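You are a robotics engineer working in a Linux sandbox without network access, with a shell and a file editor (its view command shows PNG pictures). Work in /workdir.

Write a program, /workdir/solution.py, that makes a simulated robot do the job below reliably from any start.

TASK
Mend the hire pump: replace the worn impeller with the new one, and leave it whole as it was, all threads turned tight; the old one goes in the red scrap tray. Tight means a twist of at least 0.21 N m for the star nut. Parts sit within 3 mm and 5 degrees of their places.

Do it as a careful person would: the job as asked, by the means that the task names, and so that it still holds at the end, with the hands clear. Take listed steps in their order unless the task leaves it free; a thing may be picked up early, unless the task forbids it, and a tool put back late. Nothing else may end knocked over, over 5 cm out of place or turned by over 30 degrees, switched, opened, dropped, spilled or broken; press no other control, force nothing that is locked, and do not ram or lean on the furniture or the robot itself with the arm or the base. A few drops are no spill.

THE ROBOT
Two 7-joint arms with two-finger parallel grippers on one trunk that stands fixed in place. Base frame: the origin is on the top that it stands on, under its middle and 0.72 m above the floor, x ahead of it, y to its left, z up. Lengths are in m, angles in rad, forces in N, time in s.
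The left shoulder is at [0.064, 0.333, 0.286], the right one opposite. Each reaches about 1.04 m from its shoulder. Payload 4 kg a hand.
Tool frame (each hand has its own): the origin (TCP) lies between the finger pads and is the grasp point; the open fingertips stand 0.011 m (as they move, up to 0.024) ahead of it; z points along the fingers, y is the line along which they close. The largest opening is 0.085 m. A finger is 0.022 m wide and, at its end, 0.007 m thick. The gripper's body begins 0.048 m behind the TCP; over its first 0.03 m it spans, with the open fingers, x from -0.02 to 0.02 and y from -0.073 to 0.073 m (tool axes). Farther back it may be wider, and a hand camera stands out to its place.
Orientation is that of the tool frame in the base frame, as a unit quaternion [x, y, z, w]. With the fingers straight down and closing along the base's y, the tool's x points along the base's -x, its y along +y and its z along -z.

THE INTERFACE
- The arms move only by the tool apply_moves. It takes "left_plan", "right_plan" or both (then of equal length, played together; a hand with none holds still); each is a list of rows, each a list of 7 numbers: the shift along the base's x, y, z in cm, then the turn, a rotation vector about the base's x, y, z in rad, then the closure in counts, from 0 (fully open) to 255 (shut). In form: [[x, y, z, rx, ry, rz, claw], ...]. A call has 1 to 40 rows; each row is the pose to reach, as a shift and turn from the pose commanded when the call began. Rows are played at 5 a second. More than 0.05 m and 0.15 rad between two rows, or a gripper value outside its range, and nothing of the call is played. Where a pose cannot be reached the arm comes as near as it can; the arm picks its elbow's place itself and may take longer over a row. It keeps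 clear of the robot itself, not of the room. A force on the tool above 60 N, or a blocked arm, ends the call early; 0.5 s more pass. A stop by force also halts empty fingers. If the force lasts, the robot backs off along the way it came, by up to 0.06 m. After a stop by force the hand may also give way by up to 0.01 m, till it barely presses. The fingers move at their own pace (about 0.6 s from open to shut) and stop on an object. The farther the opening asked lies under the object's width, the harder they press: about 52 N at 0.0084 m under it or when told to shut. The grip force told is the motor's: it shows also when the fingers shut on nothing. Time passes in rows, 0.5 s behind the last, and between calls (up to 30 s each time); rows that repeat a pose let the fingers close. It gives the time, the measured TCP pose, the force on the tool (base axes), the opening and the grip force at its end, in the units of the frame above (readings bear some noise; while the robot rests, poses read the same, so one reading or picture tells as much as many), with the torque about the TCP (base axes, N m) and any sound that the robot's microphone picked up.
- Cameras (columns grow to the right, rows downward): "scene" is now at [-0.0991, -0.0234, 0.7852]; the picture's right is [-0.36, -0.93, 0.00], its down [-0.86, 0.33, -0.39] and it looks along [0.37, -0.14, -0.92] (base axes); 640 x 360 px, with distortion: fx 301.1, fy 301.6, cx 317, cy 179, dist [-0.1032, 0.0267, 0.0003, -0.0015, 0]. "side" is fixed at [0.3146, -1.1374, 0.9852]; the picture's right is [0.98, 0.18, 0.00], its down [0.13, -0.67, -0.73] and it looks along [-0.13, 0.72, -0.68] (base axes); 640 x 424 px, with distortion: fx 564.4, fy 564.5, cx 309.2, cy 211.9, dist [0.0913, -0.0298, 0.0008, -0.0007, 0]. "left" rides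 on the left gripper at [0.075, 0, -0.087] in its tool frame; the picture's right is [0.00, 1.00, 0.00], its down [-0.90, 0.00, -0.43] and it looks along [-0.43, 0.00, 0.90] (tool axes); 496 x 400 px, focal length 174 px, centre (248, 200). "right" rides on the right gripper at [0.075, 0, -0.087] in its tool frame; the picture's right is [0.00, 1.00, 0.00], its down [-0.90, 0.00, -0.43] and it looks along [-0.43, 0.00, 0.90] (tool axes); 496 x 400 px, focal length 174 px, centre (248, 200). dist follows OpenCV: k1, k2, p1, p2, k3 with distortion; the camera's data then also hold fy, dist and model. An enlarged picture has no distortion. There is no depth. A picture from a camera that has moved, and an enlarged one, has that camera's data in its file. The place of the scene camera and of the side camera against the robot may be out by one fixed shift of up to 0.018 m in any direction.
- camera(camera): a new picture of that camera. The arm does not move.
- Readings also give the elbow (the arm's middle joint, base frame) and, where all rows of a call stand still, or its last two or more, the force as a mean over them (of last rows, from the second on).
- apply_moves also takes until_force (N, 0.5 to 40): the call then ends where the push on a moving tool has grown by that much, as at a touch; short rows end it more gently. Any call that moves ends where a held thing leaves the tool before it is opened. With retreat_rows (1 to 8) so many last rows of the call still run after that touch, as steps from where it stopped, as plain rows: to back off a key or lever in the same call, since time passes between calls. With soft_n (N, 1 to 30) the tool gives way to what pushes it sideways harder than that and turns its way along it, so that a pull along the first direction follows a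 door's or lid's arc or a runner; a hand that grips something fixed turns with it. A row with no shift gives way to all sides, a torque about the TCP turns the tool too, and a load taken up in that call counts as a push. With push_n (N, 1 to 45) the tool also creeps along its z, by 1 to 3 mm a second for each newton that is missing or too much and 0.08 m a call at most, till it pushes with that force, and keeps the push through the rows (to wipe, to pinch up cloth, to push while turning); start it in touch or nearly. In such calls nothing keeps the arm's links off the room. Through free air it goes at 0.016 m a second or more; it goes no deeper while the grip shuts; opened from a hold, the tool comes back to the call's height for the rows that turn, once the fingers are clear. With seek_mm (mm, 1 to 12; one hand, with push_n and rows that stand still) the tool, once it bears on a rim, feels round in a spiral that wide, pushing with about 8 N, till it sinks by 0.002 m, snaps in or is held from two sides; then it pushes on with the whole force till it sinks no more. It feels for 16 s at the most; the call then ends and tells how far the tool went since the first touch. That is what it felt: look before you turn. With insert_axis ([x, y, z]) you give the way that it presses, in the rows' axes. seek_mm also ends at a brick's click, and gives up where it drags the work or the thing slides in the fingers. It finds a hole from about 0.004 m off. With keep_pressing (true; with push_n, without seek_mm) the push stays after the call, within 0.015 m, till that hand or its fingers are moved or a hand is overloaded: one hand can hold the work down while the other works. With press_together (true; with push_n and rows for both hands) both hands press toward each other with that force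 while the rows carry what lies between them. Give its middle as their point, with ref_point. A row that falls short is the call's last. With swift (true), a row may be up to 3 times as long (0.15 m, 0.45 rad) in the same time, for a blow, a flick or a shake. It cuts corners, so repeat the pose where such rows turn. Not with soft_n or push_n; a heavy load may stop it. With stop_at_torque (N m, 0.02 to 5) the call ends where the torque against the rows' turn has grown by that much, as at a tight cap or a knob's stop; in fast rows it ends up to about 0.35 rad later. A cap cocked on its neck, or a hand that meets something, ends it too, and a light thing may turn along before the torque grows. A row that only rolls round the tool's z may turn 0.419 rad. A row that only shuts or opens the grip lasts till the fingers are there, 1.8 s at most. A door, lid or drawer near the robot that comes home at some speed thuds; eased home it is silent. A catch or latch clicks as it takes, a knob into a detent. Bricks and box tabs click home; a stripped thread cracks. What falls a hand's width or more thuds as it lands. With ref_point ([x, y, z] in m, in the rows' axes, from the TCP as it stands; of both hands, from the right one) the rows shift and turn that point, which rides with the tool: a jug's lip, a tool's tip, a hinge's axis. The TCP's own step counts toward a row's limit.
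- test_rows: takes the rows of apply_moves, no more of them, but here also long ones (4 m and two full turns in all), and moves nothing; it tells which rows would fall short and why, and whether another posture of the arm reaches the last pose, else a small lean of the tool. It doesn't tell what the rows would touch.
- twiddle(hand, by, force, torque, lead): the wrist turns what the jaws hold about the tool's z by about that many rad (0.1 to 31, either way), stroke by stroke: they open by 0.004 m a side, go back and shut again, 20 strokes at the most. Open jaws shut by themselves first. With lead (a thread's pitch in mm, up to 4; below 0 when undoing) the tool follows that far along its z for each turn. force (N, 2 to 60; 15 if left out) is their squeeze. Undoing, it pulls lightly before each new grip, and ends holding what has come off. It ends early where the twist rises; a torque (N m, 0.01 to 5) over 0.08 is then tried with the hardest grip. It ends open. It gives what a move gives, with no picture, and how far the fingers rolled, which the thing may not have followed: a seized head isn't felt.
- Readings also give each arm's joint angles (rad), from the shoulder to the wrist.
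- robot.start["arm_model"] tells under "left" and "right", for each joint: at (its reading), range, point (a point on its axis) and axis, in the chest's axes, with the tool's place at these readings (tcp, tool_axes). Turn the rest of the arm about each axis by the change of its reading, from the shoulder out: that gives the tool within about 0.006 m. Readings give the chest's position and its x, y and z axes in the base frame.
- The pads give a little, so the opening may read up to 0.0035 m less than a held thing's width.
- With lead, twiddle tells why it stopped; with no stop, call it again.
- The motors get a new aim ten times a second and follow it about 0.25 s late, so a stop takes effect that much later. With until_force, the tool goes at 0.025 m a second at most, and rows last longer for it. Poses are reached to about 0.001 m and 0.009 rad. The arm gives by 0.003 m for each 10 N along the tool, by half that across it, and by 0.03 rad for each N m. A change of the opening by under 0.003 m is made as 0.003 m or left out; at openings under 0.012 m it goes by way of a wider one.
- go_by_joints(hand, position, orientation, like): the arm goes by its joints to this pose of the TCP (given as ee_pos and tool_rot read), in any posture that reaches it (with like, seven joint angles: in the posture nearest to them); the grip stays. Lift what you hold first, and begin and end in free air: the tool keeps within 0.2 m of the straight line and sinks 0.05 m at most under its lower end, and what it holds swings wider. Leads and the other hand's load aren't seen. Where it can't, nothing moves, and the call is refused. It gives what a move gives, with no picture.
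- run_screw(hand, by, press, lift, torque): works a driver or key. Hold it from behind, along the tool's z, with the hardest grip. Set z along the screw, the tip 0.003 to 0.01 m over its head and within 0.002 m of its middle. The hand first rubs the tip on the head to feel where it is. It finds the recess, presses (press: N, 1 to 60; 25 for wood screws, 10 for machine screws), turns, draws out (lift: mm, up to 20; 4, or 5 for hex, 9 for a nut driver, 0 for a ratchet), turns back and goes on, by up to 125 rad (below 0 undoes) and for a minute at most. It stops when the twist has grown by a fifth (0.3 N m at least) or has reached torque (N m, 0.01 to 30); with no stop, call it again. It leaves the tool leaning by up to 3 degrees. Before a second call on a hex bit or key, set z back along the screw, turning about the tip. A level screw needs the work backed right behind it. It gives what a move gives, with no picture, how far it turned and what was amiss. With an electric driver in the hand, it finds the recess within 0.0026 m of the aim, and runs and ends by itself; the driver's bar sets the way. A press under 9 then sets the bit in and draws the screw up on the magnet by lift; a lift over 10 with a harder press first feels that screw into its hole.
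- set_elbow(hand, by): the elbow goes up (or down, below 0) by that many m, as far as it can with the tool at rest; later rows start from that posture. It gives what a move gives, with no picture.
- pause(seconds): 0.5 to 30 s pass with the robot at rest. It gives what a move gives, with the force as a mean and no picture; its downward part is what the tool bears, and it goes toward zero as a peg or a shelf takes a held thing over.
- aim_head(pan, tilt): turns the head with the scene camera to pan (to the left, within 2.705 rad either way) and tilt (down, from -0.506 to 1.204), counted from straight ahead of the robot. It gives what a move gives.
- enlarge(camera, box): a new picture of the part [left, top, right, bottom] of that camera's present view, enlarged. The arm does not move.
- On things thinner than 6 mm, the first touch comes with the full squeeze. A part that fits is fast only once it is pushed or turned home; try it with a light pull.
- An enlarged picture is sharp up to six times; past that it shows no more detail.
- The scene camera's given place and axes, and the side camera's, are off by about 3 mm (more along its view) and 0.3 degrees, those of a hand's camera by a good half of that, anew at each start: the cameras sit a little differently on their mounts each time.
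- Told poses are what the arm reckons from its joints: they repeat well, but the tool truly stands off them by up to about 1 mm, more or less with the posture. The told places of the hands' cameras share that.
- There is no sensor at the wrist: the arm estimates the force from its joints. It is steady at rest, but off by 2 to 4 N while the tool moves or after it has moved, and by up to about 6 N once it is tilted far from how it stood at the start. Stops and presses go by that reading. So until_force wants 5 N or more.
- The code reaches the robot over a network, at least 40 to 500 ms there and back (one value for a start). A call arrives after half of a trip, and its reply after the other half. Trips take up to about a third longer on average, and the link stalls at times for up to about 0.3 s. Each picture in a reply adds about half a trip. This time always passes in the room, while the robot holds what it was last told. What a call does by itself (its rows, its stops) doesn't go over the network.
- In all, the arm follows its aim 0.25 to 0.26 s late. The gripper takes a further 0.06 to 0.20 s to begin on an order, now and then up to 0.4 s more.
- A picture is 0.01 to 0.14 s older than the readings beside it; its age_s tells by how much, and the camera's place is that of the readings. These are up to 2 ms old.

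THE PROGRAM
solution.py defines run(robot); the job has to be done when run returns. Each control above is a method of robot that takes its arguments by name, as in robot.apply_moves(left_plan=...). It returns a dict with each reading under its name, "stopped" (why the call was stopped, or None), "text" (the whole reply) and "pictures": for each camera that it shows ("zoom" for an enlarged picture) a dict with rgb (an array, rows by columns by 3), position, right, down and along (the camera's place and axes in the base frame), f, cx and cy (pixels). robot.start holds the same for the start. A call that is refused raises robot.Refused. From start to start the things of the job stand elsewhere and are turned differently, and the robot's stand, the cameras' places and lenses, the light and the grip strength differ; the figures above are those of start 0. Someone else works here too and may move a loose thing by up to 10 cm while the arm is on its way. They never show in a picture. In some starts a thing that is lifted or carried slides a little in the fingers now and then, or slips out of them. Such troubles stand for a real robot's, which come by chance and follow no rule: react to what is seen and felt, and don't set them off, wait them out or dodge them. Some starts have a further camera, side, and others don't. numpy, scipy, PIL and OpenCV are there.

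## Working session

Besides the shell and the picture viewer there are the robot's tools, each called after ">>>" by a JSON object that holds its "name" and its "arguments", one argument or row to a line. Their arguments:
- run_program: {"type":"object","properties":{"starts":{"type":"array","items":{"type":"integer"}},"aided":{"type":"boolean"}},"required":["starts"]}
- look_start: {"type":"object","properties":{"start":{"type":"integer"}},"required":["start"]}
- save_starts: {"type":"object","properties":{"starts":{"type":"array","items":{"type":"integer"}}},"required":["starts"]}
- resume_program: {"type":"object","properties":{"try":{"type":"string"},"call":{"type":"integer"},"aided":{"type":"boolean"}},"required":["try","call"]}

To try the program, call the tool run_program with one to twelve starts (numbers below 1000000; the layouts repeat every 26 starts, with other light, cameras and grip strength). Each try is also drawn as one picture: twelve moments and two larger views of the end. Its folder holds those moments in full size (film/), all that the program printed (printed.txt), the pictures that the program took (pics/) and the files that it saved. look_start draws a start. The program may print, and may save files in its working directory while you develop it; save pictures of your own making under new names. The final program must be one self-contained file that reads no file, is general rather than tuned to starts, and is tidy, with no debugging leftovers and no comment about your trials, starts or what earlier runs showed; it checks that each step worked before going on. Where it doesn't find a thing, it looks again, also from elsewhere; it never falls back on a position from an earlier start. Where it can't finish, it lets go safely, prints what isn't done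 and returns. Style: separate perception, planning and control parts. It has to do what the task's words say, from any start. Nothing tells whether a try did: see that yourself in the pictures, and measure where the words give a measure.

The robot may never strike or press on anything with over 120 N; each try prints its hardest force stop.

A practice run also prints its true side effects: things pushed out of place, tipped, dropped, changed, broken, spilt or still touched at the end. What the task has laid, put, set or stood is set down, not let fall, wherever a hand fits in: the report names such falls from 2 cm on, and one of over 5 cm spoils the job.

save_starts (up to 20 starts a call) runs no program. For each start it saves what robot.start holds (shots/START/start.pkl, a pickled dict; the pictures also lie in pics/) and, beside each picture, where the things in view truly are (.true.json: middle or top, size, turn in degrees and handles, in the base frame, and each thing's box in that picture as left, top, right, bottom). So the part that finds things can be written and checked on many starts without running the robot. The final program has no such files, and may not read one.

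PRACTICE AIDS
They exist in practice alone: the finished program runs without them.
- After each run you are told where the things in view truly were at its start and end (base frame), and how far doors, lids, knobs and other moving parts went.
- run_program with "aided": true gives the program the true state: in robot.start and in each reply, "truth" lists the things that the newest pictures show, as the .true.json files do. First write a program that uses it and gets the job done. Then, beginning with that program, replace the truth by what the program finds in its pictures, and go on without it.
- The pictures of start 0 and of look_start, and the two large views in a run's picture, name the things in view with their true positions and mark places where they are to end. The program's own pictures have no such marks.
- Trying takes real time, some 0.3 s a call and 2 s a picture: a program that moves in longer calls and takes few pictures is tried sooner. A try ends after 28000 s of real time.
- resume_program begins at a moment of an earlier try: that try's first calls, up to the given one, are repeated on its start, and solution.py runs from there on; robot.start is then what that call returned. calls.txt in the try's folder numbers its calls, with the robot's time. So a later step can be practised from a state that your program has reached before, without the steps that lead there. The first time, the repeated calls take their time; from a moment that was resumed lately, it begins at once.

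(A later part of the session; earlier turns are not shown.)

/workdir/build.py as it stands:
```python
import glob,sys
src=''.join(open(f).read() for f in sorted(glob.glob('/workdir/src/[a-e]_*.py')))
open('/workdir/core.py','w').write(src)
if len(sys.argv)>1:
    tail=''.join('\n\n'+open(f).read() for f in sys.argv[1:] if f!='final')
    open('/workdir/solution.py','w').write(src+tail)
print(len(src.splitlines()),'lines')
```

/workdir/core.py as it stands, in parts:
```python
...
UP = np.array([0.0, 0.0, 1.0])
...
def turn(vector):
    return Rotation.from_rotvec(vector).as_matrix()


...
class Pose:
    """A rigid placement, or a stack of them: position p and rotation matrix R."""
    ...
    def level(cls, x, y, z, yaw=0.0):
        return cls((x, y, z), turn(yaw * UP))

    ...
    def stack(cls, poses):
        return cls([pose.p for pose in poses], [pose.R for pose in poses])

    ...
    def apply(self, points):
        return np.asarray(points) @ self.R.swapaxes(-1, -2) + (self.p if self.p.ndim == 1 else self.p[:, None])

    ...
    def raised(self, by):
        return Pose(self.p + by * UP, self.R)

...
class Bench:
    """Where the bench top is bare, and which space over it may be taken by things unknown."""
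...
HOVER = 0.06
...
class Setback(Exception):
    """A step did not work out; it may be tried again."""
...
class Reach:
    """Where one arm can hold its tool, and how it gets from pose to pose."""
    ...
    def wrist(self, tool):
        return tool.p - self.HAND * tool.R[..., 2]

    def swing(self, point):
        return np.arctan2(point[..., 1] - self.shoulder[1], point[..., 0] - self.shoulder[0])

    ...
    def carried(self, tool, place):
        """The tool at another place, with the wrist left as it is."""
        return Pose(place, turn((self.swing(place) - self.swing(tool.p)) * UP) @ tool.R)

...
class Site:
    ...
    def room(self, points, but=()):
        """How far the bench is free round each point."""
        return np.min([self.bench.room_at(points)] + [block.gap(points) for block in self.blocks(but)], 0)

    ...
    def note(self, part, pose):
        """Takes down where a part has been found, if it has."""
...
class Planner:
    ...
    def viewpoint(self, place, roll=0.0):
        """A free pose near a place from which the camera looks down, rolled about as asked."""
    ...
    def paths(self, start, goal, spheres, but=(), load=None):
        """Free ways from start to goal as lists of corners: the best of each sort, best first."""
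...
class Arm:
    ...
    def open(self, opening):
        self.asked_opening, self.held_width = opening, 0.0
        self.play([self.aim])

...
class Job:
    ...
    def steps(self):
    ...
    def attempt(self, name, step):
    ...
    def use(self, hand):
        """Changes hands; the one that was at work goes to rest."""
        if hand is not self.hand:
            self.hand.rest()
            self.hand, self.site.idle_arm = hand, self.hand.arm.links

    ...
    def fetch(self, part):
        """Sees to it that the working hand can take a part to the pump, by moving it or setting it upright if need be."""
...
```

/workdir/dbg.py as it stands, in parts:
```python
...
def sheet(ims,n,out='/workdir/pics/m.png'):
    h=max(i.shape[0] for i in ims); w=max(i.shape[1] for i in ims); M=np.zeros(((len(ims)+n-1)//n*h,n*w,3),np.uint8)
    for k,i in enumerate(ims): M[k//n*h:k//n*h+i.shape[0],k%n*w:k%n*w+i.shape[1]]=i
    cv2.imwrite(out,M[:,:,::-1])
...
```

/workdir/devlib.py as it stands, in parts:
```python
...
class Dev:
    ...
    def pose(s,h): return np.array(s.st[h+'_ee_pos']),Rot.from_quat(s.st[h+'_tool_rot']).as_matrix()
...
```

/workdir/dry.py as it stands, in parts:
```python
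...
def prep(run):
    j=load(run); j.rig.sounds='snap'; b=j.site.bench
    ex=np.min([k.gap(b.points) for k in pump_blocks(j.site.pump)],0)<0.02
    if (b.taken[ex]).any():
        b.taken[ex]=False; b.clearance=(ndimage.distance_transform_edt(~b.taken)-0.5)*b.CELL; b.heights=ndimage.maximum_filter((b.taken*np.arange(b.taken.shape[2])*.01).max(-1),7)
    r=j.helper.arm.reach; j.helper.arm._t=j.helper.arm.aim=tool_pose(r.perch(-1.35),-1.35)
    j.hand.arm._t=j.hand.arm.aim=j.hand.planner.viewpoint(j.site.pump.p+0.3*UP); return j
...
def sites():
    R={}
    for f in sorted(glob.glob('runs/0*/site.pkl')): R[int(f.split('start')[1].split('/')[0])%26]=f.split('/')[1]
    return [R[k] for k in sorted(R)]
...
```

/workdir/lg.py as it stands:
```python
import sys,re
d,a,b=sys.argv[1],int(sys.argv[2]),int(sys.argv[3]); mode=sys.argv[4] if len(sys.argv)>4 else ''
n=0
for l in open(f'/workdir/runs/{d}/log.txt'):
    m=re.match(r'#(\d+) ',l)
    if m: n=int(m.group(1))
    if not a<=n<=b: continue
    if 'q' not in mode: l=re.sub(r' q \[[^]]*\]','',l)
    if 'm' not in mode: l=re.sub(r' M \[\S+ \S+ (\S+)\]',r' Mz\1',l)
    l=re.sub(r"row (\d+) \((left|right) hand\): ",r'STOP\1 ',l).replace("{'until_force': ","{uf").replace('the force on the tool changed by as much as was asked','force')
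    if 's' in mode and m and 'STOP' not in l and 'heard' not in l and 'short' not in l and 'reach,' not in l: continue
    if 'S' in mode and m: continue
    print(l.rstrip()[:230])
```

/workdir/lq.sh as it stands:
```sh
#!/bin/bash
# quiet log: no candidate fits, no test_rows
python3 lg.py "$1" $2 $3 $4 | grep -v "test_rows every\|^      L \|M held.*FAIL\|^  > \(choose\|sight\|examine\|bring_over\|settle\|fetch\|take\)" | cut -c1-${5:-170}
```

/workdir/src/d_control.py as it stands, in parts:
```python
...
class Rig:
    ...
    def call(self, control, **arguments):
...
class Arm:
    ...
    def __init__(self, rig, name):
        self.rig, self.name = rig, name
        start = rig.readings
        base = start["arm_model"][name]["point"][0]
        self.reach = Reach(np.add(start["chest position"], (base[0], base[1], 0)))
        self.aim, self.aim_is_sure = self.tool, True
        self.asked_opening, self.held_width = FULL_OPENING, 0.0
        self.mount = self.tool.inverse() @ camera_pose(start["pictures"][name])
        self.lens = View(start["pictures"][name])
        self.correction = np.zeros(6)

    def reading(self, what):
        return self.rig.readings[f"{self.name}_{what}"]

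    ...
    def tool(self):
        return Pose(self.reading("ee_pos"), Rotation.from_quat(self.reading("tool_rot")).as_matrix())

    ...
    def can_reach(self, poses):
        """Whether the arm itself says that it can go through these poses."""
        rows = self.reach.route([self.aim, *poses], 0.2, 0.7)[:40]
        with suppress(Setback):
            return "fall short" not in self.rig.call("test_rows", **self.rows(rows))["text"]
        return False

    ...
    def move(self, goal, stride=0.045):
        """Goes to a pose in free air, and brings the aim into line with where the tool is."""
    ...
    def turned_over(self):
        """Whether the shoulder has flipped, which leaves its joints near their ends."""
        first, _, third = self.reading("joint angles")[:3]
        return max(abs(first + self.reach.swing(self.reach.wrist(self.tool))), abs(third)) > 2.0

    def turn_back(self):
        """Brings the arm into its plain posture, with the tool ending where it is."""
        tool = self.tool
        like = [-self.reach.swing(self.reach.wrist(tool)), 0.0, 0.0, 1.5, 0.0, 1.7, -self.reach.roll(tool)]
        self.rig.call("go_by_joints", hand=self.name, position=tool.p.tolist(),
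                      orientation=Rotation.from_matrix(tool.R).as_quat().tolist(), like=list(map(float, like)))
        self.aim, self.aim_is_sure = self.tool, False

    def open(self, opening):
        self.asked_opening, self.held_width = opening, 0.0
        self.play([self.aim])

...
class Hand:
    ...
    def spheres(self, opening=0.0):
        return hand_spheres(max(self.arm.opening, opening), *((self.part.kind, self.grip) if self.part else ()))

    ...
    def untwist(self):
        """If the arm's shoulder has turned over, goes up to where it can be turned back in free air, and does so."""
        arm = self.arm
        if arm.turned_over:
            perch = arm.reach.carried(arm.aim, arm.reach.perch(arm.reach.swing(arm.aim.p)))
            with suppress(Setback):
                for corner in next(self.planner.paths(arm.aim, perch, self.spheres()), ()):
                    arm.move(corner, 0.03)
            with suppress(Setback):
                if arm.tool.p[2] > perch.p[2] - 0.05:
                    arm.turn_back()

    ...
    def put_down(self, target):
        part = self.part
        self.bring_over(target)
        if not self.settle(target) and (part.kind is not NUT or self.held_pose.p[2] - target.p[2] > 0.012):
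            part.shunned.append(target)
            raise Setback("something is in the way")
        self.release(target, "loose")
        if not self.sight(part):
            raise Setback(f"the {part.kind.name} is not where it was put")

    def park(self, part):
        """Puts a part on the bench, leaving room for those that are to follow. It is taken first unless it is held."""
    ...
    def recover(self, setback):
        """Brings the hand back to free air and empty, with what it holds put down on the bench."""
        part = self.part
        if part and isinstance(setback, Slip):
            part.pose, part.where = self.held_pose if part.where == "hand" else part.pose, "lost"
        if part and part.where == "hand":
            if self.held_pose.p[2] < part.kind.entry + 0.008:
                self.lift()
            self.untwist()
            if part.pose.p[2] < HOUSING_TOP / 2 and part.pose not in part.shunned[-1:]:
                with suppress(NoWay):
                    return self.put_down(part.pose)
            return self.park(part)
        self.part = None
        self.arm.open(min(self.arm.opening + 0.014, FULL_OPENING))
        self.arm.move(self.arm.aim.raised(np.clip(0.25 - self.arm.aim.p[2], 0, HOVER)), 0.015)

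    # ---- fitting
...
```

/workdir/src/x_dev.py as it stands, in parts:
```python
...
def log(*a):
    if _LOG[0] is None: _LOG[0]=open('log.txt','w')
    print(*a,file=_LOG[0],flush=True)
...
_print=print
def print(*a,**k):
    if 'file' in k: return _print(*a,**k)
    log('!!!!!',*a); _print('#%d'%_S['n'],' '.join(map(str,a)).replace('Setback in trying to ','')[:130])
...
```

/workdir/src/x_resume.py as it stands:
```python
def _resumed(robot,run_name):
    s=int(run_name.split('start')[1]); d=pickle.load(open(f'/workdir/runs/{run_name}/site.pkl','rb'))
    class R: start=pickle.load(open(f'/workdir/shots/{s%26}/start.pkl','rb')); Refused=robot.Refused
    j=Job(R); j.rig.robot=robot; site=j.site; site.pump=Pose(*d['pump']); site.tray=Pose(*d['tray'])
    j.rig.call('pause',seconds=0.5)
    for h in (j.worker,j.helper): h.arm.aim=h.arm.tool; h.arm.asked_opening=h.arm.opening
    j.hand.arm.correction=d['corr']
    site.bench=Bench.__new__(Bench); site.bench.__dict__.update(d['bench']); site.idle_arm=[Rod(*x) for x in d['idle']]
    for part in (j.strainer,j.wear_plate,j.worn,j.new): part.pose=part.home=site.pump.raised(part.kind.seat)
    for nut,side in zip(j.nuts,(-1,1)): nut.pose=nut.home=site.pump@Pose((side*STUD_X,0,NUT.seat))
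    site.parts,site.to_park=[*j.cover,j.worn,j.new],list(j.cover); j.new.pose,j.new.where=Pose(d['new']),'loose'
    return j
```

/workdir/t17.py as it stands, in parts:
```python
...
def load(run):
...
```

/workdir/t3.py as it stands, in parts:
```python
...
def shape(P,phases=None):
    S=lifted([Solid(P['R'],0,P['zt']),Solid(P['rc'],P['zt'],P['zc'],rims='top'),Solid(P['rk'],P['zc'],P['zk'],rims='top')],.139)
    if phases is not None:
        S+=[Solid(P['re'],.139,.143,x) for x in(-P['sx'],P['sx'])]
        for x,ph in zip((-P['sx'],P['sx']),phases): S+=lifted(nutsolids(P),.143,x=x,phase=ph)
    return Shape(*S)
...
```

```bash
cd /workdir && ./lq.sh 026_start10 690 740 q 220; python3 lg.py 026_start10 715 735 | grep test_rows | cut -c1-220 | head -20; cat t17.py
```

```text
#690 l t915 1r [0.0 0.0 0.0] 0.00 123  -> [259.6 59.6 29.5] h-60.2 l0.1 F [-2.1 -0.1 1.0] Mz0.37 w44.1 q [1.8 1.1 1.4 2.2 1.9 -1.1 -1.7]
#691 l t916 5r [0.0 0.0 60.0] 0.00 123  -> [259.4 60.2 89.7] h-60.3 l0.4 F [-0.9 2.7 0.3] Mz0.13 w44.1 q [1.8 0.9 1.5 2.2 2.1 -1.2 -1.9]
#692 enlarge [198, 157, 297, 237]
      T star nut (0.261, 0.058, 0.012) -45.0 0 [0.0, 0.024]
      M seen star nut d(0.8 -1.5 0.0 y14.9 t0.0) sup 0.87 col 1.00 ok
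  < sight ('(260.8 58.5 0.0 y-75.1 t0.0)', 'loose')
#694 test_rows left hand would fall short: row 7, 8, 9 (row 7: the arm would meet the robot's body; short by 0.0 m and 0.052 rad; another posture of the arm reaches the last pose)
#695 test_rows left hand would fall short: row 6, 7 (row 6: the arm would meet the robot's body; short by 0.062 m and 0.07 rad; another posture of the arm reaches the last pose)
#696 test_rows left hand would fall short: row 7, 8, 9 (row 7: the arm would meet the robot's body; short by 0.017 m and 0.035 rad; another posture of the arm reaches the last pose)
#697 test_rows left hand would fall short: row 8, 9, 10 (row 8: the arm would meet the robot's body; short by 0.0 m and 0.052 rad; another posture of the arm reaches the last pose)
  < choose ('(260.8 58.5 0.0 y-150.1 t0.0)', 'lean -0.00', '(360.0 -260.0 0.0 y150.0 t0.0)')
#702 l t920 1r [1.1 -1.4 -0.6] 0.00 100  -> [260.9 58.4 88.3] h-60.2 l0.3 F [-1.7 2.9 0.5] Mz0.09 w52.1 q [1.8 0.9 1.5 2.2 2.1 -1.2 -1.9]
#703 enlarge [198, 158, 298, 238]
      M seen star nut d(-0.1 -0.1 0.0 y-0.0 t0.0) sup 0.86 col 1.00 ok
  < sight ('(260.7 58.4 0.0 y-75.1 t0.0)', 'loose')
#704 l t922 1r [-0.2 -0.1 -29.8] 0.00 100  -> [260.3 58.3 59.1] h-60.2 l0.3 F [-1.5 0.2 1.0] Mz0.30 w52.1 q [1.8 1.0 1.4 2.2 2.0 -1.1 -1.8]
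#705 l t924 7r [0.0 0.0 -30.0] 0.00 100 {uf10} -> [261.2 57.8 28.7] h-60.2 l0.2 F [-1.0 1.5 0.8] Mz0.24 w52.1 q [1.8 1.0 1.3 2.2 1.9 -1.1 -1.7]
#706 l t925 1r [0.0 0.0 0.0] 0.00 255  -> [261.1 57.7 28.8] h-60.2 l0.1 F [-1.0 1.6 0.9] Mz0.25 w28.9 q [1.8 1.0 1.3 2.2 1.9 -1.1 -1.7]
#707 l t928 12r [0.0 0.0 35.0] 0.00 255  -> [260.1 57.7 64.1] h-60.3 l0.3 F [-0.7 -0.2 -1.0] Mz0.08 w28.9 q [1.8 1.0 1.4 2.2 2.0 -1.1 -1.8]
  > put_down (360.0 -260.0 0.0 y150.0 t0.0)
#709 l t930 2r [0.0 0.0 30.0] 0.00 255  -> [260.3 58.4 94.7] h-60.3 l0.3 F [-0.6 0.6 -0.3] Mz0.08 w28.9 q [1.8 0.9 1.5 2.2 2.1 -1.2 -1.9]
#710 l t932 7r [0.0 -0.1 -0.2] -0.88 255  -> [260.7 58.0 93.9] h-110.5 l0.2 F [-2.5 1.4 -1.6] Mz0.21 w28.9 q [1.8 0.8 1.3 2.2 2.2 -1.0 -1.1]
#711 l t935 12r [99.4 -318.0 -30.0] -0.17 255  -> [359.9 -259.7 63.2] h-119.8 l0.0 F [-1.6 1.3 1.0] Mz0.30 w28.9 q [1.4 1.2 1.1 0.9 2.1 -1.4 -1.7]
#712 enlarge [194, 190, 303, 278]
      T star nut (0.36, -0.26, 0.046) -105.0 0 [0.034, 0.059]
      M held star nut d(-0.3 -2.2 0.4 y15.2 t0.2) sup 0.82 col 0.96 ok
#713 l t936 1r [-1.4 -1.8 -0.2] -0.00 255  -> [359.3 -261.5 63.5] h-119.8 l0.1 F [-0.6 1.6 1.4] Mz0.30 w28.9 q [1.4 1.2 1.1 0.9 2.1 -1.4 -1.7]
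  < bring_over (360.8 -259.8 34.9 y150.2 t0.1)
#714 l t939 14r [0.0 0.0 -41.0] 0.00 255 {uf6} -> [358.4 -262.5 29.1] h-119.8 l0.1 F [-2.0 1.4 1.5] Mz0.29 w28.9 q [1.4 1.3 1.1 0.9 2.1 -1.4 -1.7] STOP14 force;
  < settle 0.5
  > release (360.0 -260.0 0.0 y150.0 t0.0) loose
#715 l t940 1r [0.0 0.0 0.0] 0.00 123  -> [358.8 -261.6 29.1] h-119.8 l0.1 F [-2.2 1.5 0.8] Mz0.35 w44.1 q [1.5 1.3 1.1 0.9 2.1 -1.4 -1.7]
#716 l t942 5r [0.0 0.0 60.0] 0.00 123  -> [359.2 -261.8 89.6] h-119.7 l0.3 F [-1.2 1.1 -0.6] Mz0.21 w44.1 q [1.4 1.2 1.1 0.9 2.1 -1.5 -1.7]
#717 enlarge [199, 159, 298, 239]
      T star nut (0.359, -0.263, 0.012) -105.0 0 [0.0, 0.024]
      M seen star nut d(-0.3 -1.4 0.0 y15.3 t0.0) sup 0.86 col 1.00 ok
  < sight ('(359.7 -261.4 0.0 y165.3 t0.0)', 'loose')
#719 test_rows left hand would fall short: row 5, 6 (row 5: the arm would meet the robot's body; short by 0.044 m and 0.175 rad; another posture of the arm reaches the last pose)
#720 test_rows left hand would fall short: row 8, 9, 10 (row 8: the arm would meet the robot's body; short by 0.0 m and 0.052 rad; another posture of the arm reaches the last pose)
#721 test_rows left hand would fall short: row 7, 8, 9 (row 7: joint 7 at its end (1 is at the shoulder); short by 0.0 m and 0.401 rad; another posture of the arm reaches the last pose)
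#722 test_rows left hand would fall short: row 8, 9, 10 (row 8: the arm would meet the robot's body; short by 0.0 m and 0.052 rad; another posture of the arm reaches the last pose)
  < choose ('(359.7 -261.4 0.0 y150.3 t0.0)', 'lean -0.00', '(300.0 -160.0 0.0 y-150.0 t0.0)')
#727 l t946 1r [0.9 0.2 -0.3] 0.00 100  -> [359.3 -261.8 88.8] h-119.7 l0.1 F [-1.2 1.1 -0.6] Mz0.21 w52.1 q [1.4 1.2 1.1 0.9 2.1 -1.5 -1.7]
#728 enlarge [199, 159, 298, 239]
      M seen star nut d(0.0 0.0 0.0 y0.0 t0.0) sup 0.86 col 1.00 ok
  < sight ('(359.8 -261.4 0.0 y165.3 t0.0)', 'loose')
#729 l t947 1r [0.2 0.1 -29.9] 0.00 100  -> [360.4 -261.8 59.3] h-119.9 l0.3 F [-1.1 0.1 0.4] Mz0.29 w52.1 q [1.4 1.2 1.1 0.9 2.1 -1.4 -1.7]
#730 l t949 7r [0.0 0.0 -30.1] 0.00 100 {uf10} -> [359.4 -261.4 28.0] h-119.7 l0.2 F [-1.9 0.2 -0.1] Mz0.19 w52.1 q [1.4 1.3 1.1 0.9 2.1 -1.4 -1.7]
#731 l t950 1r [0.0 0.0 0.0] 0.00 255  -> [359.4 -261.5 28.4] h-119.7 l0.2 F [-1.8 0.3 0.2] Mz0.21 w28.9 q [1.4 1.3 1.1 0.9 2.1 -1.4 -1.7]
#732 l t953 12r [0.0 0.0 35.0] 0.00 255  -> [359.9 -262.0 64.1] h-119.7 l0.2 F [-0.9 0.2 -0.4] Mz0.20 w28.9 q [1.4 1.2 1.1 0.9 2.1 -1.4 -1.7]
  > put_down (300.0 -160.0 0.0 y-150.0 t0.0)
#734 l t955 8r [-59.7 101.8 -0.0] 1.04 255  -> [299.6 -159.3 63.7] h-60.0 l0.1 F [-1.3 0.9 1.1] Mz0.18 w28.9 q [1.7 1.1 1.3 1.5 2.0 -1.3 -2.4]
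#735 enlarge [194, 190, 304, 278]
      T star nut (0.3, -0.161, 0.047) -45.0 0 [0.035, 0.059]
      M held star nut d(-0.7 -0.7 1.0 y15.1 t0.2) sup 0.85 col 1.00 ok
#736 l t956 1r [-0.1 -1.2 -0.9] -0.00 255  -> [300.2 -160.4 62.4] h-60.1 l0.3 F [-1.1 0.6 0.8] Mz0.12 w28.9 q [1.7 1.2 1.3 1.5 2.0 -1.3 -2.4]
  < bring_over (300.2 -159.4 34.4 y-150.0 t0.2)
#737 l t960 14r [0.0 0.0 -40.8] 0.00 255 {uf6} -> [300.1 -160.9 28.6] h-60.1 l0.3 F [0.4 1.3 0.3] Mz0.21 w28.9 q [1.7 1.2 1.2 1.5 2.0 -1.3 -2.4] STOP14 force;
  < settle 0.6
  > release (300.0 -160.0 0.0 y-150.0 t0.0) loose
#738 l t961 1r [0.0 0.0 0.0] 0.00 123  -> [300.0 -160.9 28.5] h-60.1 l0.3 F [0.3 1.3 -0.3] Mz0.22 w44.1 q [1.7 1.2 1.2 1.5 2.0 -1.3 -2.4]
#739 l t962 5r [0.0 0.0 60.0] 0.00 123  -> [299.7 -160.6 88.6] h-60.1 l0.1 F [0.3 2.5 -1.1] Mz0.02 w44.1 q [1.7 1.1 1.3 1.5 2.1 -1.4 -2.5]
#740 enlarge [198, 158, 297, 238]
      T star nut (0.3, -0.162, 0.012) -45.0 0 [0.0, 0.024]
      M seen star nut d(0.6 -0.9 0.0 y15.0 t0.0) sup 0.86 col 1.00 ok
  < sight ('(300.6 -160.9 0.0 y-135.0 t0.0)', 'loose')
#718 test_rows every row is in reach
#719 test_rows left hand would fall short: row 5, 6 (row 5: the arm would meet the robot's body; short by 0.044 m and 0.175 rad; another posture of the arm reaches the last pose)
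#720 test_rows left hand would fall short: row 8, 9, 10 (row 8: the arm would meet the robot's body; short by 0.0 m and 0.052 rad; another posture of the arm reaches the last pose)
#721 test_rows left hand would fall short: row 7, 8, 9 (row 7: joint 7 at its end (1 is at the shoulder); short by 0.0 m and 0.401 rad; another posture of the arm reaches the last pose)
#722 test_rows left hand would fall short: row 8, 9, 10 (row 8: the arm would meet the robot's body; short by 0.0 m and 0.052 rad; another posture of the arm reaches the last pose)
#723 test_rows every row is in reach
#724 test_rows every row is in reach
#725 test_rows every row is in reach
#726 test_rows every row is in reach
#733 test_rows every row is in reach
from dbg import *
from t9 import draw
import sys,time,glob
def load(run):
    s=int(run.split('start')[1]); d=pickle.load(open(f'runs/{run}/site.pkl','rb'))
    class R: start=pickle.load(open(f'shots/{s%26}/start.pkl','rb')); Refused=ValueError
    j=Job(R); site=j.site; site.pump=Pose(*d['pump']); site.tray=Pose(*d['tray'])
    site.bench=Bench.__new__(Bench); site.bench.__dict__.update(d['bench']); site.bench.inland=site.bench.depth_in_hull(site.bench.bare); site.idle_arm=[Rod(*x) for x in d['idle']]
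    for part in (j.strainer,j.wear_plate,j.worn,j.new): part.pose=part.home=site.pump.raised(part.kind.seat)
    for nut,side in zip(j.nuts,(-1,1)): nut.pose=nut.home=site.pump@Pose((side*STUD_X,0,NUT.seat))
    site.parts,site.to_park=[*j.cover,j.worn,j.new],list(j.cover); j.new.pose,j.new.where=Pose(d['new']),'loose'
    return j
if __name__=='__main__':
    ims=[]
    for run in sys.argv[1:]:
        j=load(run)
        try: plan=j.hand.planner.parking(j.cover,None)
        except Setback: plan={}
        ims.append(draw(j,None,plan,run))
    sheet(ims,4)
```

```bash
cd /workdir && cat > t23.py <<'E'
import re,glob,sys,numpy as np
for f in sorted(glob.glob(sys.argv[1]+'/log.txt')):
    prev=None; out=[]
    for l in open(f):
        m=re.match(r'#(\d+) l .*-> \[(.*?)\] h(\S+) l(\S+) .* q \[(.*?)\]',l)
        if not m: continue
        q=np.array(m.group(5).split(),float); cur=(int(m.group(1)),m.group(2),m.group(3),m.group(4),q)
        if prev is not None and (q[5]<0)!=(prev[4][5]<0): out.append('  %s\n  %s'%(prev,cur))
        prev=cur
    if out: print(f); print('\n'.join(out).replace('array',''))
E
python3 t23.py 'runs/02[0-6]_*'; python3 - <<'E'
import pickle
s=pickle.load(open('/workdir/shots/0/start.pkl','rb'))
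print(s['arm_model']['left'])
E
```

```text
runs/025_start3/log.txt
  (443, '450.1 178.4 109.4', '90.0', '0.1', ([ 0.7,  0.5,  0.4,  1.9, -0.3,  0.8, -1.6]))
  (449, '290.4 307.3 84.5', '-89.9', '55.2', ([-0.8,  0.8, -0. ,  2.3,  2.4, -1. , -0.1]))
runs/026_start10/log.txt
  (454, '111.4 -21.7 292.6', '-21.4', '0.3', ([ 2.5,  0.4,  1.5,  1.8, -0.4,  1.3, -0.6]))
  (455, '338.9 -288.0 89.8', '-78.7', '58.4', ([ 0.6,  1. , -0.7,  1.9,  0. , -0.6,  0.7]))
  (460, '338.6 -283.6 62.8', '-78.4', '58.6', ([ 0.6,  1.1, -0.7,  1.9,  0.1, -0.6,  0.7]))
  (462, '269.8 217.4 64.1', '-89.7', '31.7', ([1.1, 0.6, 0.2, 2.2, 0.3, 0.8, 0.4]))
  (493, '267.9 214.8 64.1', '-89.7', '31.7', ([ 0.4,  0.8, -0.8,  2.2,  0.9,  1.2, -0.3]))
  (495, '300.4 -226.0 123.6', '-89.8', '58.5', ([ 0.8,  0.8, -0.2,  2.1,  0.8, -0.7, -0.1]))
runs/026_start23/log.txt
  (282, '541.1 212.3 66.4', '19.0', '34.4', ([ 0.3,  1.1,  0.5,  1. , -0.6,  1.7, -0.1]))
  (284, '541.7 212.5 67.4', '30.6', '55.8', ([ 1.4,  1.2,  1. ,  2.2, -0.8, -0.1, -0.6]))
  (290, '525.6 210.8 85.7', '30.0', '55.6', ([ 1.5,  1.1,  1.1,  2.2, -0.8, -0.1, -0.6]))
  (296, '555.5 226.6 89.6', '32.7', '55.8', ([ 1.4,  1.2,  1.1,  2.1, -0.8, -0. , -0.6]))
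  (302, '556.8 227.5 63.9', '29.7', '31.5', ([ 0.3,  1.1,  0.6,  1.1, -0.7,  1.6, -0.2]))
  (304, '556.8 226.7 63.8', '13.8', '58.8', ([ 0.9,  1. ,  0.4,  2.4, -0.6, -0.9, -0.4]))
runs/026_start5/log.txt
  (421, '161.2 -18.6 63.6', '-129.7', '58.4', ([-0.1,  1.2, -0.9,  2.3, -0.8,  0.2,  2.6]))
  (423, '204.0 330.0 64.4', '0.0', '31.7', ([-0.6,  0.8, -0.9,  2.3, -2.5, -1. ,  2.3]))
{'at': [0.86254, 0.63146, 0.22532, 0.7395, -0.13439, 1.78181, 2.43369], 'range': [[-3.05433, 3.05433], [-2.19911, 2.19911], [-3.05433, 3.05433], [0.03491, 2.53073], [-3.05433, 3.05433], [-2.04204, 2.04204], [-3.05433, 3.05433]], 'point': [[0.06, 0.33, -0.1283], [0.0641, 0.3335, 0.0], [0.1497, 0.2433, 0.1699], [0.2265, 0.1441, 0.3388], [0.3774, 0.0066, 0.3815], [0.456, -0.0609, 0.4036], [0.4559, -0.0608, 0.2361]], 'axis': [[0.0, 0.0, -1.0], [0.7595, 0.6505, 0.0], [0.384, -0.4483, 0.8072], [0.6229, 0.7711, 0.1319], [0.743, -0.636, 0.2086], [0.6501, 0.7598, 0.0009], [-0.0001, 0.0012, -1.0]], 'slides': [False, False, False, False, False, False, False], 'tcp': [0.4559, -0.0606, 0.0941], 'tool_axes': [[-1.0, -0.0002, 0.0001], [-0.0002, 1.0, 0.0012], [-0.0001, 0.0012, -1.0]]}
```

```bash
cd /workdir && python3 - <<'E'
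import re
p='src/d_control.py'; s=open(p).read()
s=s.replace('''        """Whether the shoulder has flipped, which leaves its joints near their ends."""
        first, _, third = self.reading("joint angles")[:3]
        return max(abs(first + self.reach.swing(self.reach.wrist(self.tool))), abs(third)) > 2.0
''','''        """Whether the shoulder or the wrist has flipped, which leaves its joints near their ends."""
        first, _, third, _, _, sixth, _ = self.reading("joint angles")
        return sixth < 0 or max(abs(first + self.reach.swing(self.reach.wrist(self.tool))), abs(third)) > 2.0
''')
open(p,'w').write(s)
E
sed -i 's/site.bench.__dict__.update(d\[.bench.\]); site.idle_arm/site.bench.__dict__.update(d["bench"]); site.bench.inland=site.bench.depth_in_hull(site.bench.bare); site.idle_arm/' src/x_resume.py
cat > src/x_u.py <<'E'
def run(robot):
    j=_resumed(robot,'026_start10'); h=j.hand; arm=h.arm
    j.nuts[1].where='lost'; j.nuts[1].pose=Pose((0.26,0.058,0))
    try:
        _print(arm.reading('joint angles'))
        perch = arm.reach.carried(arm.aim, arm.reach.perch(arm.reach.swing(arm.aim.p)))
        for corner in next(h.planner.paths(arm.aim, perch, h.spheres()), ()): arm.move(corner,0.03)
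        _print(arm.reading('joint angles'),arm.tool.p)
        arm.turn_back()
        _print(arm.reading('joint angles'),arm.tool.p)
    except Exception: _print(traceback.format_exc()[-700:])
E
python3 build.py src/x_dev.py src/x_resume.py src/x_u.py; sed -n '689,693p' runs/026_start10/calls.txt | cut -c1-120
```

```text
1915 lines
689 913.6 s apply_moves
690 914.8 s apply_moves
691 916.4 s apply_moves
692 916.5 s enlarge
693 916.8 s test_rows
```

>>> {"name": "resume_program", "arguments": {
  "try": "026_start10",
  "call": 691,
  "aided": true
}}

```text
start 10: the program ran to its end; ended at 921 s after 3 calls; force stops 0; side effects: none; picture: runs/027_start10/film.png
truly, at the start (base frame, m): wear plate middle [0.11, -0.1, 0.146], turned -90.0 degrees; strainer middle [0.11, -0.1, 0.163], turned -90.0 degrees; new impeller middle [0.215, -0.294, 0.018], turned 119.0 degrees; star nut middle [0.11, -0.022, 0.155], turned -90.0 degrees; star nut middle [0.11, -0.178, 0.155], turned -90.0 degrees; scrap top [0.1, 0.15, 0.004], turned -90.0 degrees; leaflet middle [0.503, -0.016, 0.133], turned -81.0 degrees
truly, at the end (base frame, m): wear plate middle [0.11, -0.1, 0.146], turned -90.0 degrees; strainer middle [0.11, -0.1, 0.163], turned -90.0 degrees; new impeller middle [0.215, -0.294, 0.018], turned 119.0 degrees; star nut middle [0.11, -0.022, 0.155], turned -87.0 degrees; star nut middle [0.261, 0.058, 0.012], turned -45.0 degrees; scrap top [0.1, 0.15, 0.004], turned -90.0 degrees; leaflet middle [0.503, -0.016, 0.133], turned -81.0 degrees
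[1.838, 0.942, 1.496, 2.196, 2.08, -1.166, -1.866]
[2.161, 0.52, 2.058, 1.471, 2.669, -1.895, -2.293] [0.2448 0.0805 0.4357]
n w
    r=fn(self,*a,**k)
  File "solution.py", line 1357, in turn_back
    self.rig.call("go_by_joints", hand=self.name, position=tool.p.tolist(),
    ~~~~~~~~~~~~~^^^^^^^^^^^^^^^^^^^^^^^^^^^^^^^^^^^^^^^^^^^^^^^^^^^^^^^^^^
                  orientation=Rotation.from_matrix(tool.R).as_quat().tolist(), like=list(map(float, like)))
                  ^^^^^^^^^^^^^^^^^^^^^^^^^^^^^^^^^^^^^^^^^^^^^^^^^^^^^^^^^^^^^^^^^^^^^^^^^^^^^^^^^^^^^^^^^
  File "solution.py", line 1928, in _logged
    r=_call(self,c,**k)
  File "solution.py", line 1241, in call
    raise Setback(f"{control} was refused: {refusal}") from refusal
<run_path>.Setback: go_by_joints was refused: it found no way there; nothing moved
```

```bash
cd /workdir && ./lq.sh 026_start5 421 450 q 200 | grep "^#\|!!!" | sed 's/F \[[^]]*\] Mz[^ ]* //' | cut -c1-170
```

```text
#421 l t717 12r [0.0 0.0 35.0] 0.00 255  -> [161.2 -18.6 63.6] h-129.7 l58.4 w30.0 q [-0.1 1.2 -0.9 2.3 -0.8 0.2 2.6]
#423 l t723 22r [41.3 348.9 1.2] 1.70 255  -> [204.0 330.0 64.4] h0.0 l31.7 w30.0 q [-0.6 0.8 -0.9 2.3 -2.5 -1.0 2.3]
#424 enlarge [193, 189, 302, 277]
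#425 l t725 1r [0.0 0.1 0.1] 0.00 255  -> [203.9 329.8 64.1] h0.0 l32.3 w30.0 q [-0.6 0.9 -0.9 2.3 -2.5 -1.0 2.3]
#426 l t728 14r [0.0 0.0 -40.9] 0.00 255 {uf6} -> [203.7 330.1 29.6] h0.1 l32.2 w30.0 q [-0.6 0.9 -0.8 2.3 -2.4 -0.9 2.3] STOP14 force;
#427 l t730 1r [0.0 0.0 0.0] 0.00 123  -> [203.6 330.2 29.5] h0.0 l32.2 w43.6 q [-0.6 0.9 -0.8 2.3 -2.4 -0.9 2.3]
#428 l t731 5r [0.0 0.0 60.0] 0.00 123  -> [203.1 329.3 89.5] h0.0 l32.2 w43.6 q [-0.7 0.8 -1.0 2.3 -2.6 -1.1 2.4]
#429 enlarge [197, 131, 296, 211]
!!!!! LAID (177.2 327.3 15.0 y91.0 t90.0)
#431 l t736 13r [70.6 101.0 210.4] 1.53 0  -> [274.0 431.5 300.4] h90.4 l0.3 w85.1 q [-2.2 0.3 -2.1 2.0 -2.9 -1.3 1.6]
#432 camera
#434 l t740 7r [26.5 -233.6 -191.1] -0.53 0  -> [299.8 197.0 108.4] h59.7 l0.1 w85.1 q [-0.3 0.5 -1.0 2.3 -2.5 -0.7 0.9]
#435 enlarge [16, 81, 144, 184]
#437 l t744 12r [21.9 239.4 0.2] 1.57 0  -> [322.1 437.5 108.8] h150.0 l0.3 w84.8 q [-0.9 0.4 -0.6 2.3 -2.8 -0.6 0.5]
#438 enlarge [17, 81, 145, 184]
#440 l t754 40r [-138.4 -301.8 46.2] -5.35 0  -> [183.1 135.0 156.0] h-156.3 l0.3 w85.1 q [0.3 1.4 -2.3 2.4 -2.2 -1.9 3.1]
#441 l t755 7r [-49.0 -13.7 8.1] -0.94 0  -> [170.0 131.0 157.5] h-168.1 l0.2 w84.8 q [0.4 1.5 -2.4 2.4 -2.3 -2.1 3.1]  ['left hand out of reach, approached as far as the
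!!!!! Setback in trying to screw: the arm fell short
#442 l t756 1r [0.0 0.0 0.0] 0.00 0  -> [170.3 131.0 157.7] h-168.0 l0.1 w84.8 q [0.4 1.5 -2.4 2.4 -2.3 -2.0 3.1]
#443 l t757 5r [0.0 0.0 60.0] 0.00 0  -> [168.3 131.4 181.0] h-168.1 l0.5 w85.1 q [0.5 1.4 -2.4 2.3 -2.3 -2.1 3.1]  ['left hand out of reach, approached as far as the arm
!!!!! Setback in trying to screw: the arm fell short
#444 l t758 1r [0.0 0.0 0.0] 0.00 0  -> [168.3 131.5 180.9] h-168.1 l0.5 w85.1 q [0.5 1.4 -2.4 2.3 -2.3 -2.1 3.1]
#445 l t759 5r [0.0 0.0 60.0] 0.00 0  -> [167.1 132.1 192.4] h-168.1 l0.5 w85.1 q [0.4 1.4 -2.4 2.3 -2.3 -2.0 3.1]  ['left hand out of reach, approached as far as the arm
!!!!! Setback in trying to screw: the arm fell short
#446 l t760 1r [0.0 0.0 0.0] 0.00 0  -> [167.1 132.1 192.2] h-168.1 l0.5 w85.1 q [0.4 1.4 -2.4 2.3 -2.3 -2.0 3.1]
#447 l t761 4r [0.0 0.0 57.6] 0.00 0  -> [165.2 133.3 206.8] h-168.1 l0.5 w85.1 q [0.4 1.4 -2.4 2.3 -2.4 -2.0 3.1]  ['left hand out of reach, approached as far as the arm
!!!!! Setback in trying to screw: the arm fell short
#448 l t762 1r [0.0 0.0 0.0] 0.00 0  -> [165.2 133.3 206.5] h-168.1 l0.5 w85.1 q [0.4 1.4 -2.4 2.3 -2.4 -2.0 3.1]
#449 l t763 3r [0.0 0.0 43.2] 0.00 0  -> [162.8 134.2 220.7] h-167.5 l0.5 w85.1 q [0.4 1.3 -2.5 2.2 -2.4 -2.1 3.1]  ['left hand out of reach, approached as far as the arm
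!!!!! Setback in trying to screw: the arm fell short
!!!!! screwed False
```

```bash
cd /workdir && python3 - <<'E'
p='src/d_control.py'; s=open(p).read()
old=s[s.index('    def turn_back(self):'):s.index('    def open(self, opening):')]
s=s.replace(old,'''    def tool_at(self, angles):
        """The tool's pose at some joint angles."""
        tool = self.first_tool
        for (point, axis, first), angle in zip(self.joints[::-1], angles[::-1]):
            spin = turn((angle - first) * np.array(axis))
            tool = Pose(point + spin @ (tool.p - point), spin @ tool.R)
        return tool

    def turn_back(self):
        """Brings the arm by its joints, a little at a time, into its plain posture with the tool high up."""
        plain = (-self.reach.swing(self.reach.wrist(self.tool)), 0.0, 0.0, 1.5, 0.0, np.pi - 1.5, 0.0)
        for angles in np.linspace(self.reading("joint angles"), plain, 6)[1:]:
            tool = self.tool_at(angles)
            self.rig.call("go_by_joints", hand=self.name, position=tool.p.tolist(),
                          orientation=Rotation.from_matrix(tool.R).as_quat().tolist(), like=angles.tolist())
            self.aim, self.aim_is_sure = self.tool, False

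''')
s=s.replace('''        base = start["arm_model"][name]["point"][0]
        self.reach = Reach(np.add(start["chest position"], (base[0], base[1], 0)))
        self.aim, self.aim_is_sure = self.tool, True
''','''        model, chest = start["arm_model"][name], np.array(start["chest position"])
        self.joints = list(zip(chest + model["point"], model["axis"], model["at"]))
        self.reach = Reach(chest + (*model["point"][0][:2], 0))
        self.first_tool, self.aim, self.aim_is_sure = self.tool, self.tool, True
''')
s=s.replace('''        """If the arm's shoulder has turned over, goes up to where it can be turned back in free air, and does so."""''','''        """If the arm has turned over, goes up to where it can be turned back in free air, and does so."""''')
s=s.replace('''                if arm.tool.p[2] > perch.p[2] - 0.05:
''','''                if arm.tool.p[2] > Bench.HIGH[2]:
''')
s=s.replace('''        self.arm.move(self.arm.aim.raised(np.clip(0.25 - self.arm.aim.p[2], 0, HOVER)), 0.015)
''','''        with suppress(Setback):
            self.arm.move(self.arm.aim.raised(np.clip(0.25 - self.arm.aim.p[2], 0, HOVER)), 0.015)
''')
open(p,'w').write(s)
E
python3 build.py src/x_dev.py src/x_resume.py src/x_u.py
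```

```text
1926 lines
```

>>> {"name": "resume_program", "arguments": {
  "try": "026_start10",
  "call": 691,
  "aided": true
}}

```text
start 10: the program ran to its end; ended at 935 s after 7 calls; force stops 0; side effects: none; picture: runs/028_start10/film.png
truly, at the start (base frame, m): wear plate middle [0.11, -0.1, 0.146], turned -90.0 degrees; strainer middle [0.11, -0.1, 0.163], turned -90.0 degrees; new impeller middle [0.215, -0.294, 0.018], turned 119.0 degrees; star nut middle [0.11, -0.022, 0.155], turned -90.0 degrees; star nut middle [0.11, -0.178, 0.155], turned -90.0 degrees; scrap top [0.1, 0.15, 0.004], turned -90.0 degrees; leaflet middle [0.503, -0.016, 0.133], turned -81.0 degrees
truly, at the end (base frame, m): wear plate middle [0.11, -0.1, 0.146], turned -90.0 degrees; strainer middle [0.11, -0.1, 0.163], turned -90.0 degrees; new impeller middle [0.215, -0.294, 0.018], turned 119.0 degrees; star nut middle [0.11, -0.022, 0.155], turned -87.0 degrees; star nut middle [0.261, 0.058, 0.012], turned -45.0 degrees; scrap top [0.1, 0.15, 0.004], turned -90.0 degrees; leaflet middle [0.503, -0.016, 0.133], turned -81.0 degrees; red scrap tray middle [0.1, 0.15, 0.015], turned -90.0 degrees
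[1.838, 0.942, 1.496, 2.196, 2.08, -1.166, -1.866]
[2.161, 0.52, 2.058, 1.471, 2.669, -1.895, -2.293] [0.2448 0.0805 0.4357]
[1.145, -0.009, 0.208, 1.51, 0.0, 1.639, 0.002] [0.2441 0.077  0.4189]
```

```bash
cd /workdir && python3 - <<'E'
p='src/d_control.py'; s=open(p).read()
s=s.replace('''            raise Setback(f"the {part.kind.name} is not where it was put")
''','''            raise Setback(f"the {part.kind.name} is not where it was put")
        self.untwist()
''')
open(p,'w').write(s)
E
python3 build.py
cat > t24.py <<'E'
"""parts moved by up to 10 cm: can they be fetched?"""
from dry import *
def one(run):
    rng=np.random.default_rng(2); res=[]
    j=prep(run); site=j.site; core.print=lambda *a:None
    for name,step in j.steps()[2:7]: j.attempt(name,step)
    keep=[(p,p.pose,p.where) for p in site.parts]; st=j.worker.planner.viewpoint(site.pump.p+0.3*UP)
    order=[j.new,j.wear_plate,j.strainer,*j.nuts]; txt=[]
    for k,part in enumerate(order):
        done=0; bad=0; n0=0
        for _ in range(400):
            if done==N: break
            for p,a,b in keep: p.pose,p.where,p.shunned=a,b,[]
            for p in order[:k]: p.pose,p.where=p.home,'pump'
            a=rng.uniform(0,6.3); pose=Pose.level(*(part.pose.p+rng.uniform(.04,.1)*np.array([np.cos(a),np.sin(a),0])),part.pose.yaw+rng.uniform(-.3,.3))
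            if min(site.room(pose.apply([[s.x,0,0]]),[part])[0]-s.radius for s in part.kind.shape.solids)<0.005: continue
            done+=1; site.note(part,pose)
            j.use(j.worker); h=j.hand; h.part=None; h.arm.held_width=0; h.arm._t=h.arm.aim=st
            n=[0]; pd=H.put_down
            def cnt(s,t): n[0]+=1; return pd(s,t)
            H.put_down=cnt
            try: j.fetch(part); ok=1
            except Setback as e: ok=0
            H.put_down=pd; bad+=1-ok; n0+=n[0]>0
            res.append((pose.p[0],pose.p[1],k,ok,n[0]))
        txt.append('%d/%d/%d'%(bad,n0,done))
    print(run,'fail/relay/n',*txt,flush=True)
    for p,a,b in keep: p.pose,p.where=a,b
    c=site.pump.p; K=4.5; px=lambda q:(int(225-(q[1]-c[1])*100*K),int(225-(q[0]-c[0])*100*K))
    yy,xx=np.mgrid[:450,:450]; P=np.stack([c[0]+(225-yy)/K/100,c[1]+(225-xx)/K/100,0*xx],-1)
    im=np.zeros((450,450,3),np.uint8); im[site.room(P)>0]=(200,170,130)
    for x,y,k,ok,n in res:
        cv2.putText(im,'IWSnn'[k],px((x,y)),0,0.45,(255,0,0) if not ok else (0,0,255) if n else (0,130,0),2)
    cv2.putText(im,run,(4,16),0,0.5,(255,255,255),1)
    return im
N=10
if __name__=='__main__':
    from multiprocessing import Pool
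    sheet(Pool(2).map(one,sys.argv[1:] or sites(),1),4)
E
python3 -c "
from dry import *
print(sites())"; grep -n "def sheet" -A8 dbg.py
```

```text
1927 lines
['024_start0', '024_start1', '024_start2', '025_start3', '026_start4', '026_start5', '021_start6', '024_start7', '024_start8', '025_start9', '026_start10', '026_start11', '024_start12', '025_start13', '026_start14', '024_start15', '024_start17', '024_start18', '026_start23', '024_start25']
21:def sheet(ims,n,out='/workdir/pics/m.png'):
22-    h=max(i.shape[0] for i in ims); w=max(i.shape[1] for i in ims); M=np.zeros(((len(ims)+n-1)//n*h,n*w,3),np.uint8)
23-    for k,i in enumerate(ims): M[k//n*h:k//n*h+i.shape[0],k%n*w:k%n*w+i.shape[1]]=i
24-    cv2.imwrite(out,M[:,:,::-1])
25-def ps(p): return '(%.1f %.1f %.1f | yaw %.1f tilt %.1f)'%(*(p.p*1000),np.degrees(p.yaw),np.degrees(p.tilt))
26-def survey(s,run='017'):
27-    rec=pickle.load(open(f'/workdir/runs/{run}_start{s}/survey.pkl','rb')); st=rec[0][1]
28-    tool=lambda r,h:Pose(r[h+'_ee_pos'],Rotation.from_quat(r[h+'_tool_rot']).as_matrix())
29-    mounts={h:tool(st,h).inverse()@camera_pose(st['pictures'][h]) for h in('left','right')}
```

```bash
cd /workdir && time python3 t24.py 024_start0 024_start1 024_start2 025_start3 026_start4 026_start5 021_start6 024_start7 025_start9 026_start10 024_start12 024_start18 2>&1 | tail -20
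```

```text
024_start0 fail/relay/n 0/0/10 0/0/10 0/0/10 0/5/10 3/7/10
024_start1 fail/relay/n 0/0/10 0/0/10 0/0/10 0/5/10 4/5/10
025_start3 fail/relay/n 0/0/10 0/2/10 0/0/10 0/2/10 2/3/10
024_start2 fail/relay/n 0/0/10 0/0/10 0/0/10 1/9/10 3/7/10
026_start4 fail/relay/n 0/0/10 0/2/10 0/0/10 0/4/10 2/8/10
026_start5 fail/relay/n 0/0/10 0/0/10 0/0/10 0/6/10 0/1/10
021_start6 fail/relay/n 0/0/10 0/0/10 0/0/10 1/0/10 1/9/10
024_start7 fail/relay/n 0/0/10 0/1/10 0/0/10 0/3/10 1/1/10
025_start9 fail/relay/n 0/0/10 0/0/10 0/0/10 0/1/10 0/3/10
026_start10 fail/relay/n 0/1/10 0/0/10 0/0/10 0/5/10 0/5/10
024_start12 fail/relay/n 0/3/10 0/0/10 0/0/10 0/0/10 0/6/10
024_start18 fail/relay/n 0/0/10 0/1/10 0/1/10 0/3/10 2/3/10
real	4m34.245s
user	8m26.102s
sys	0m1.819s
```

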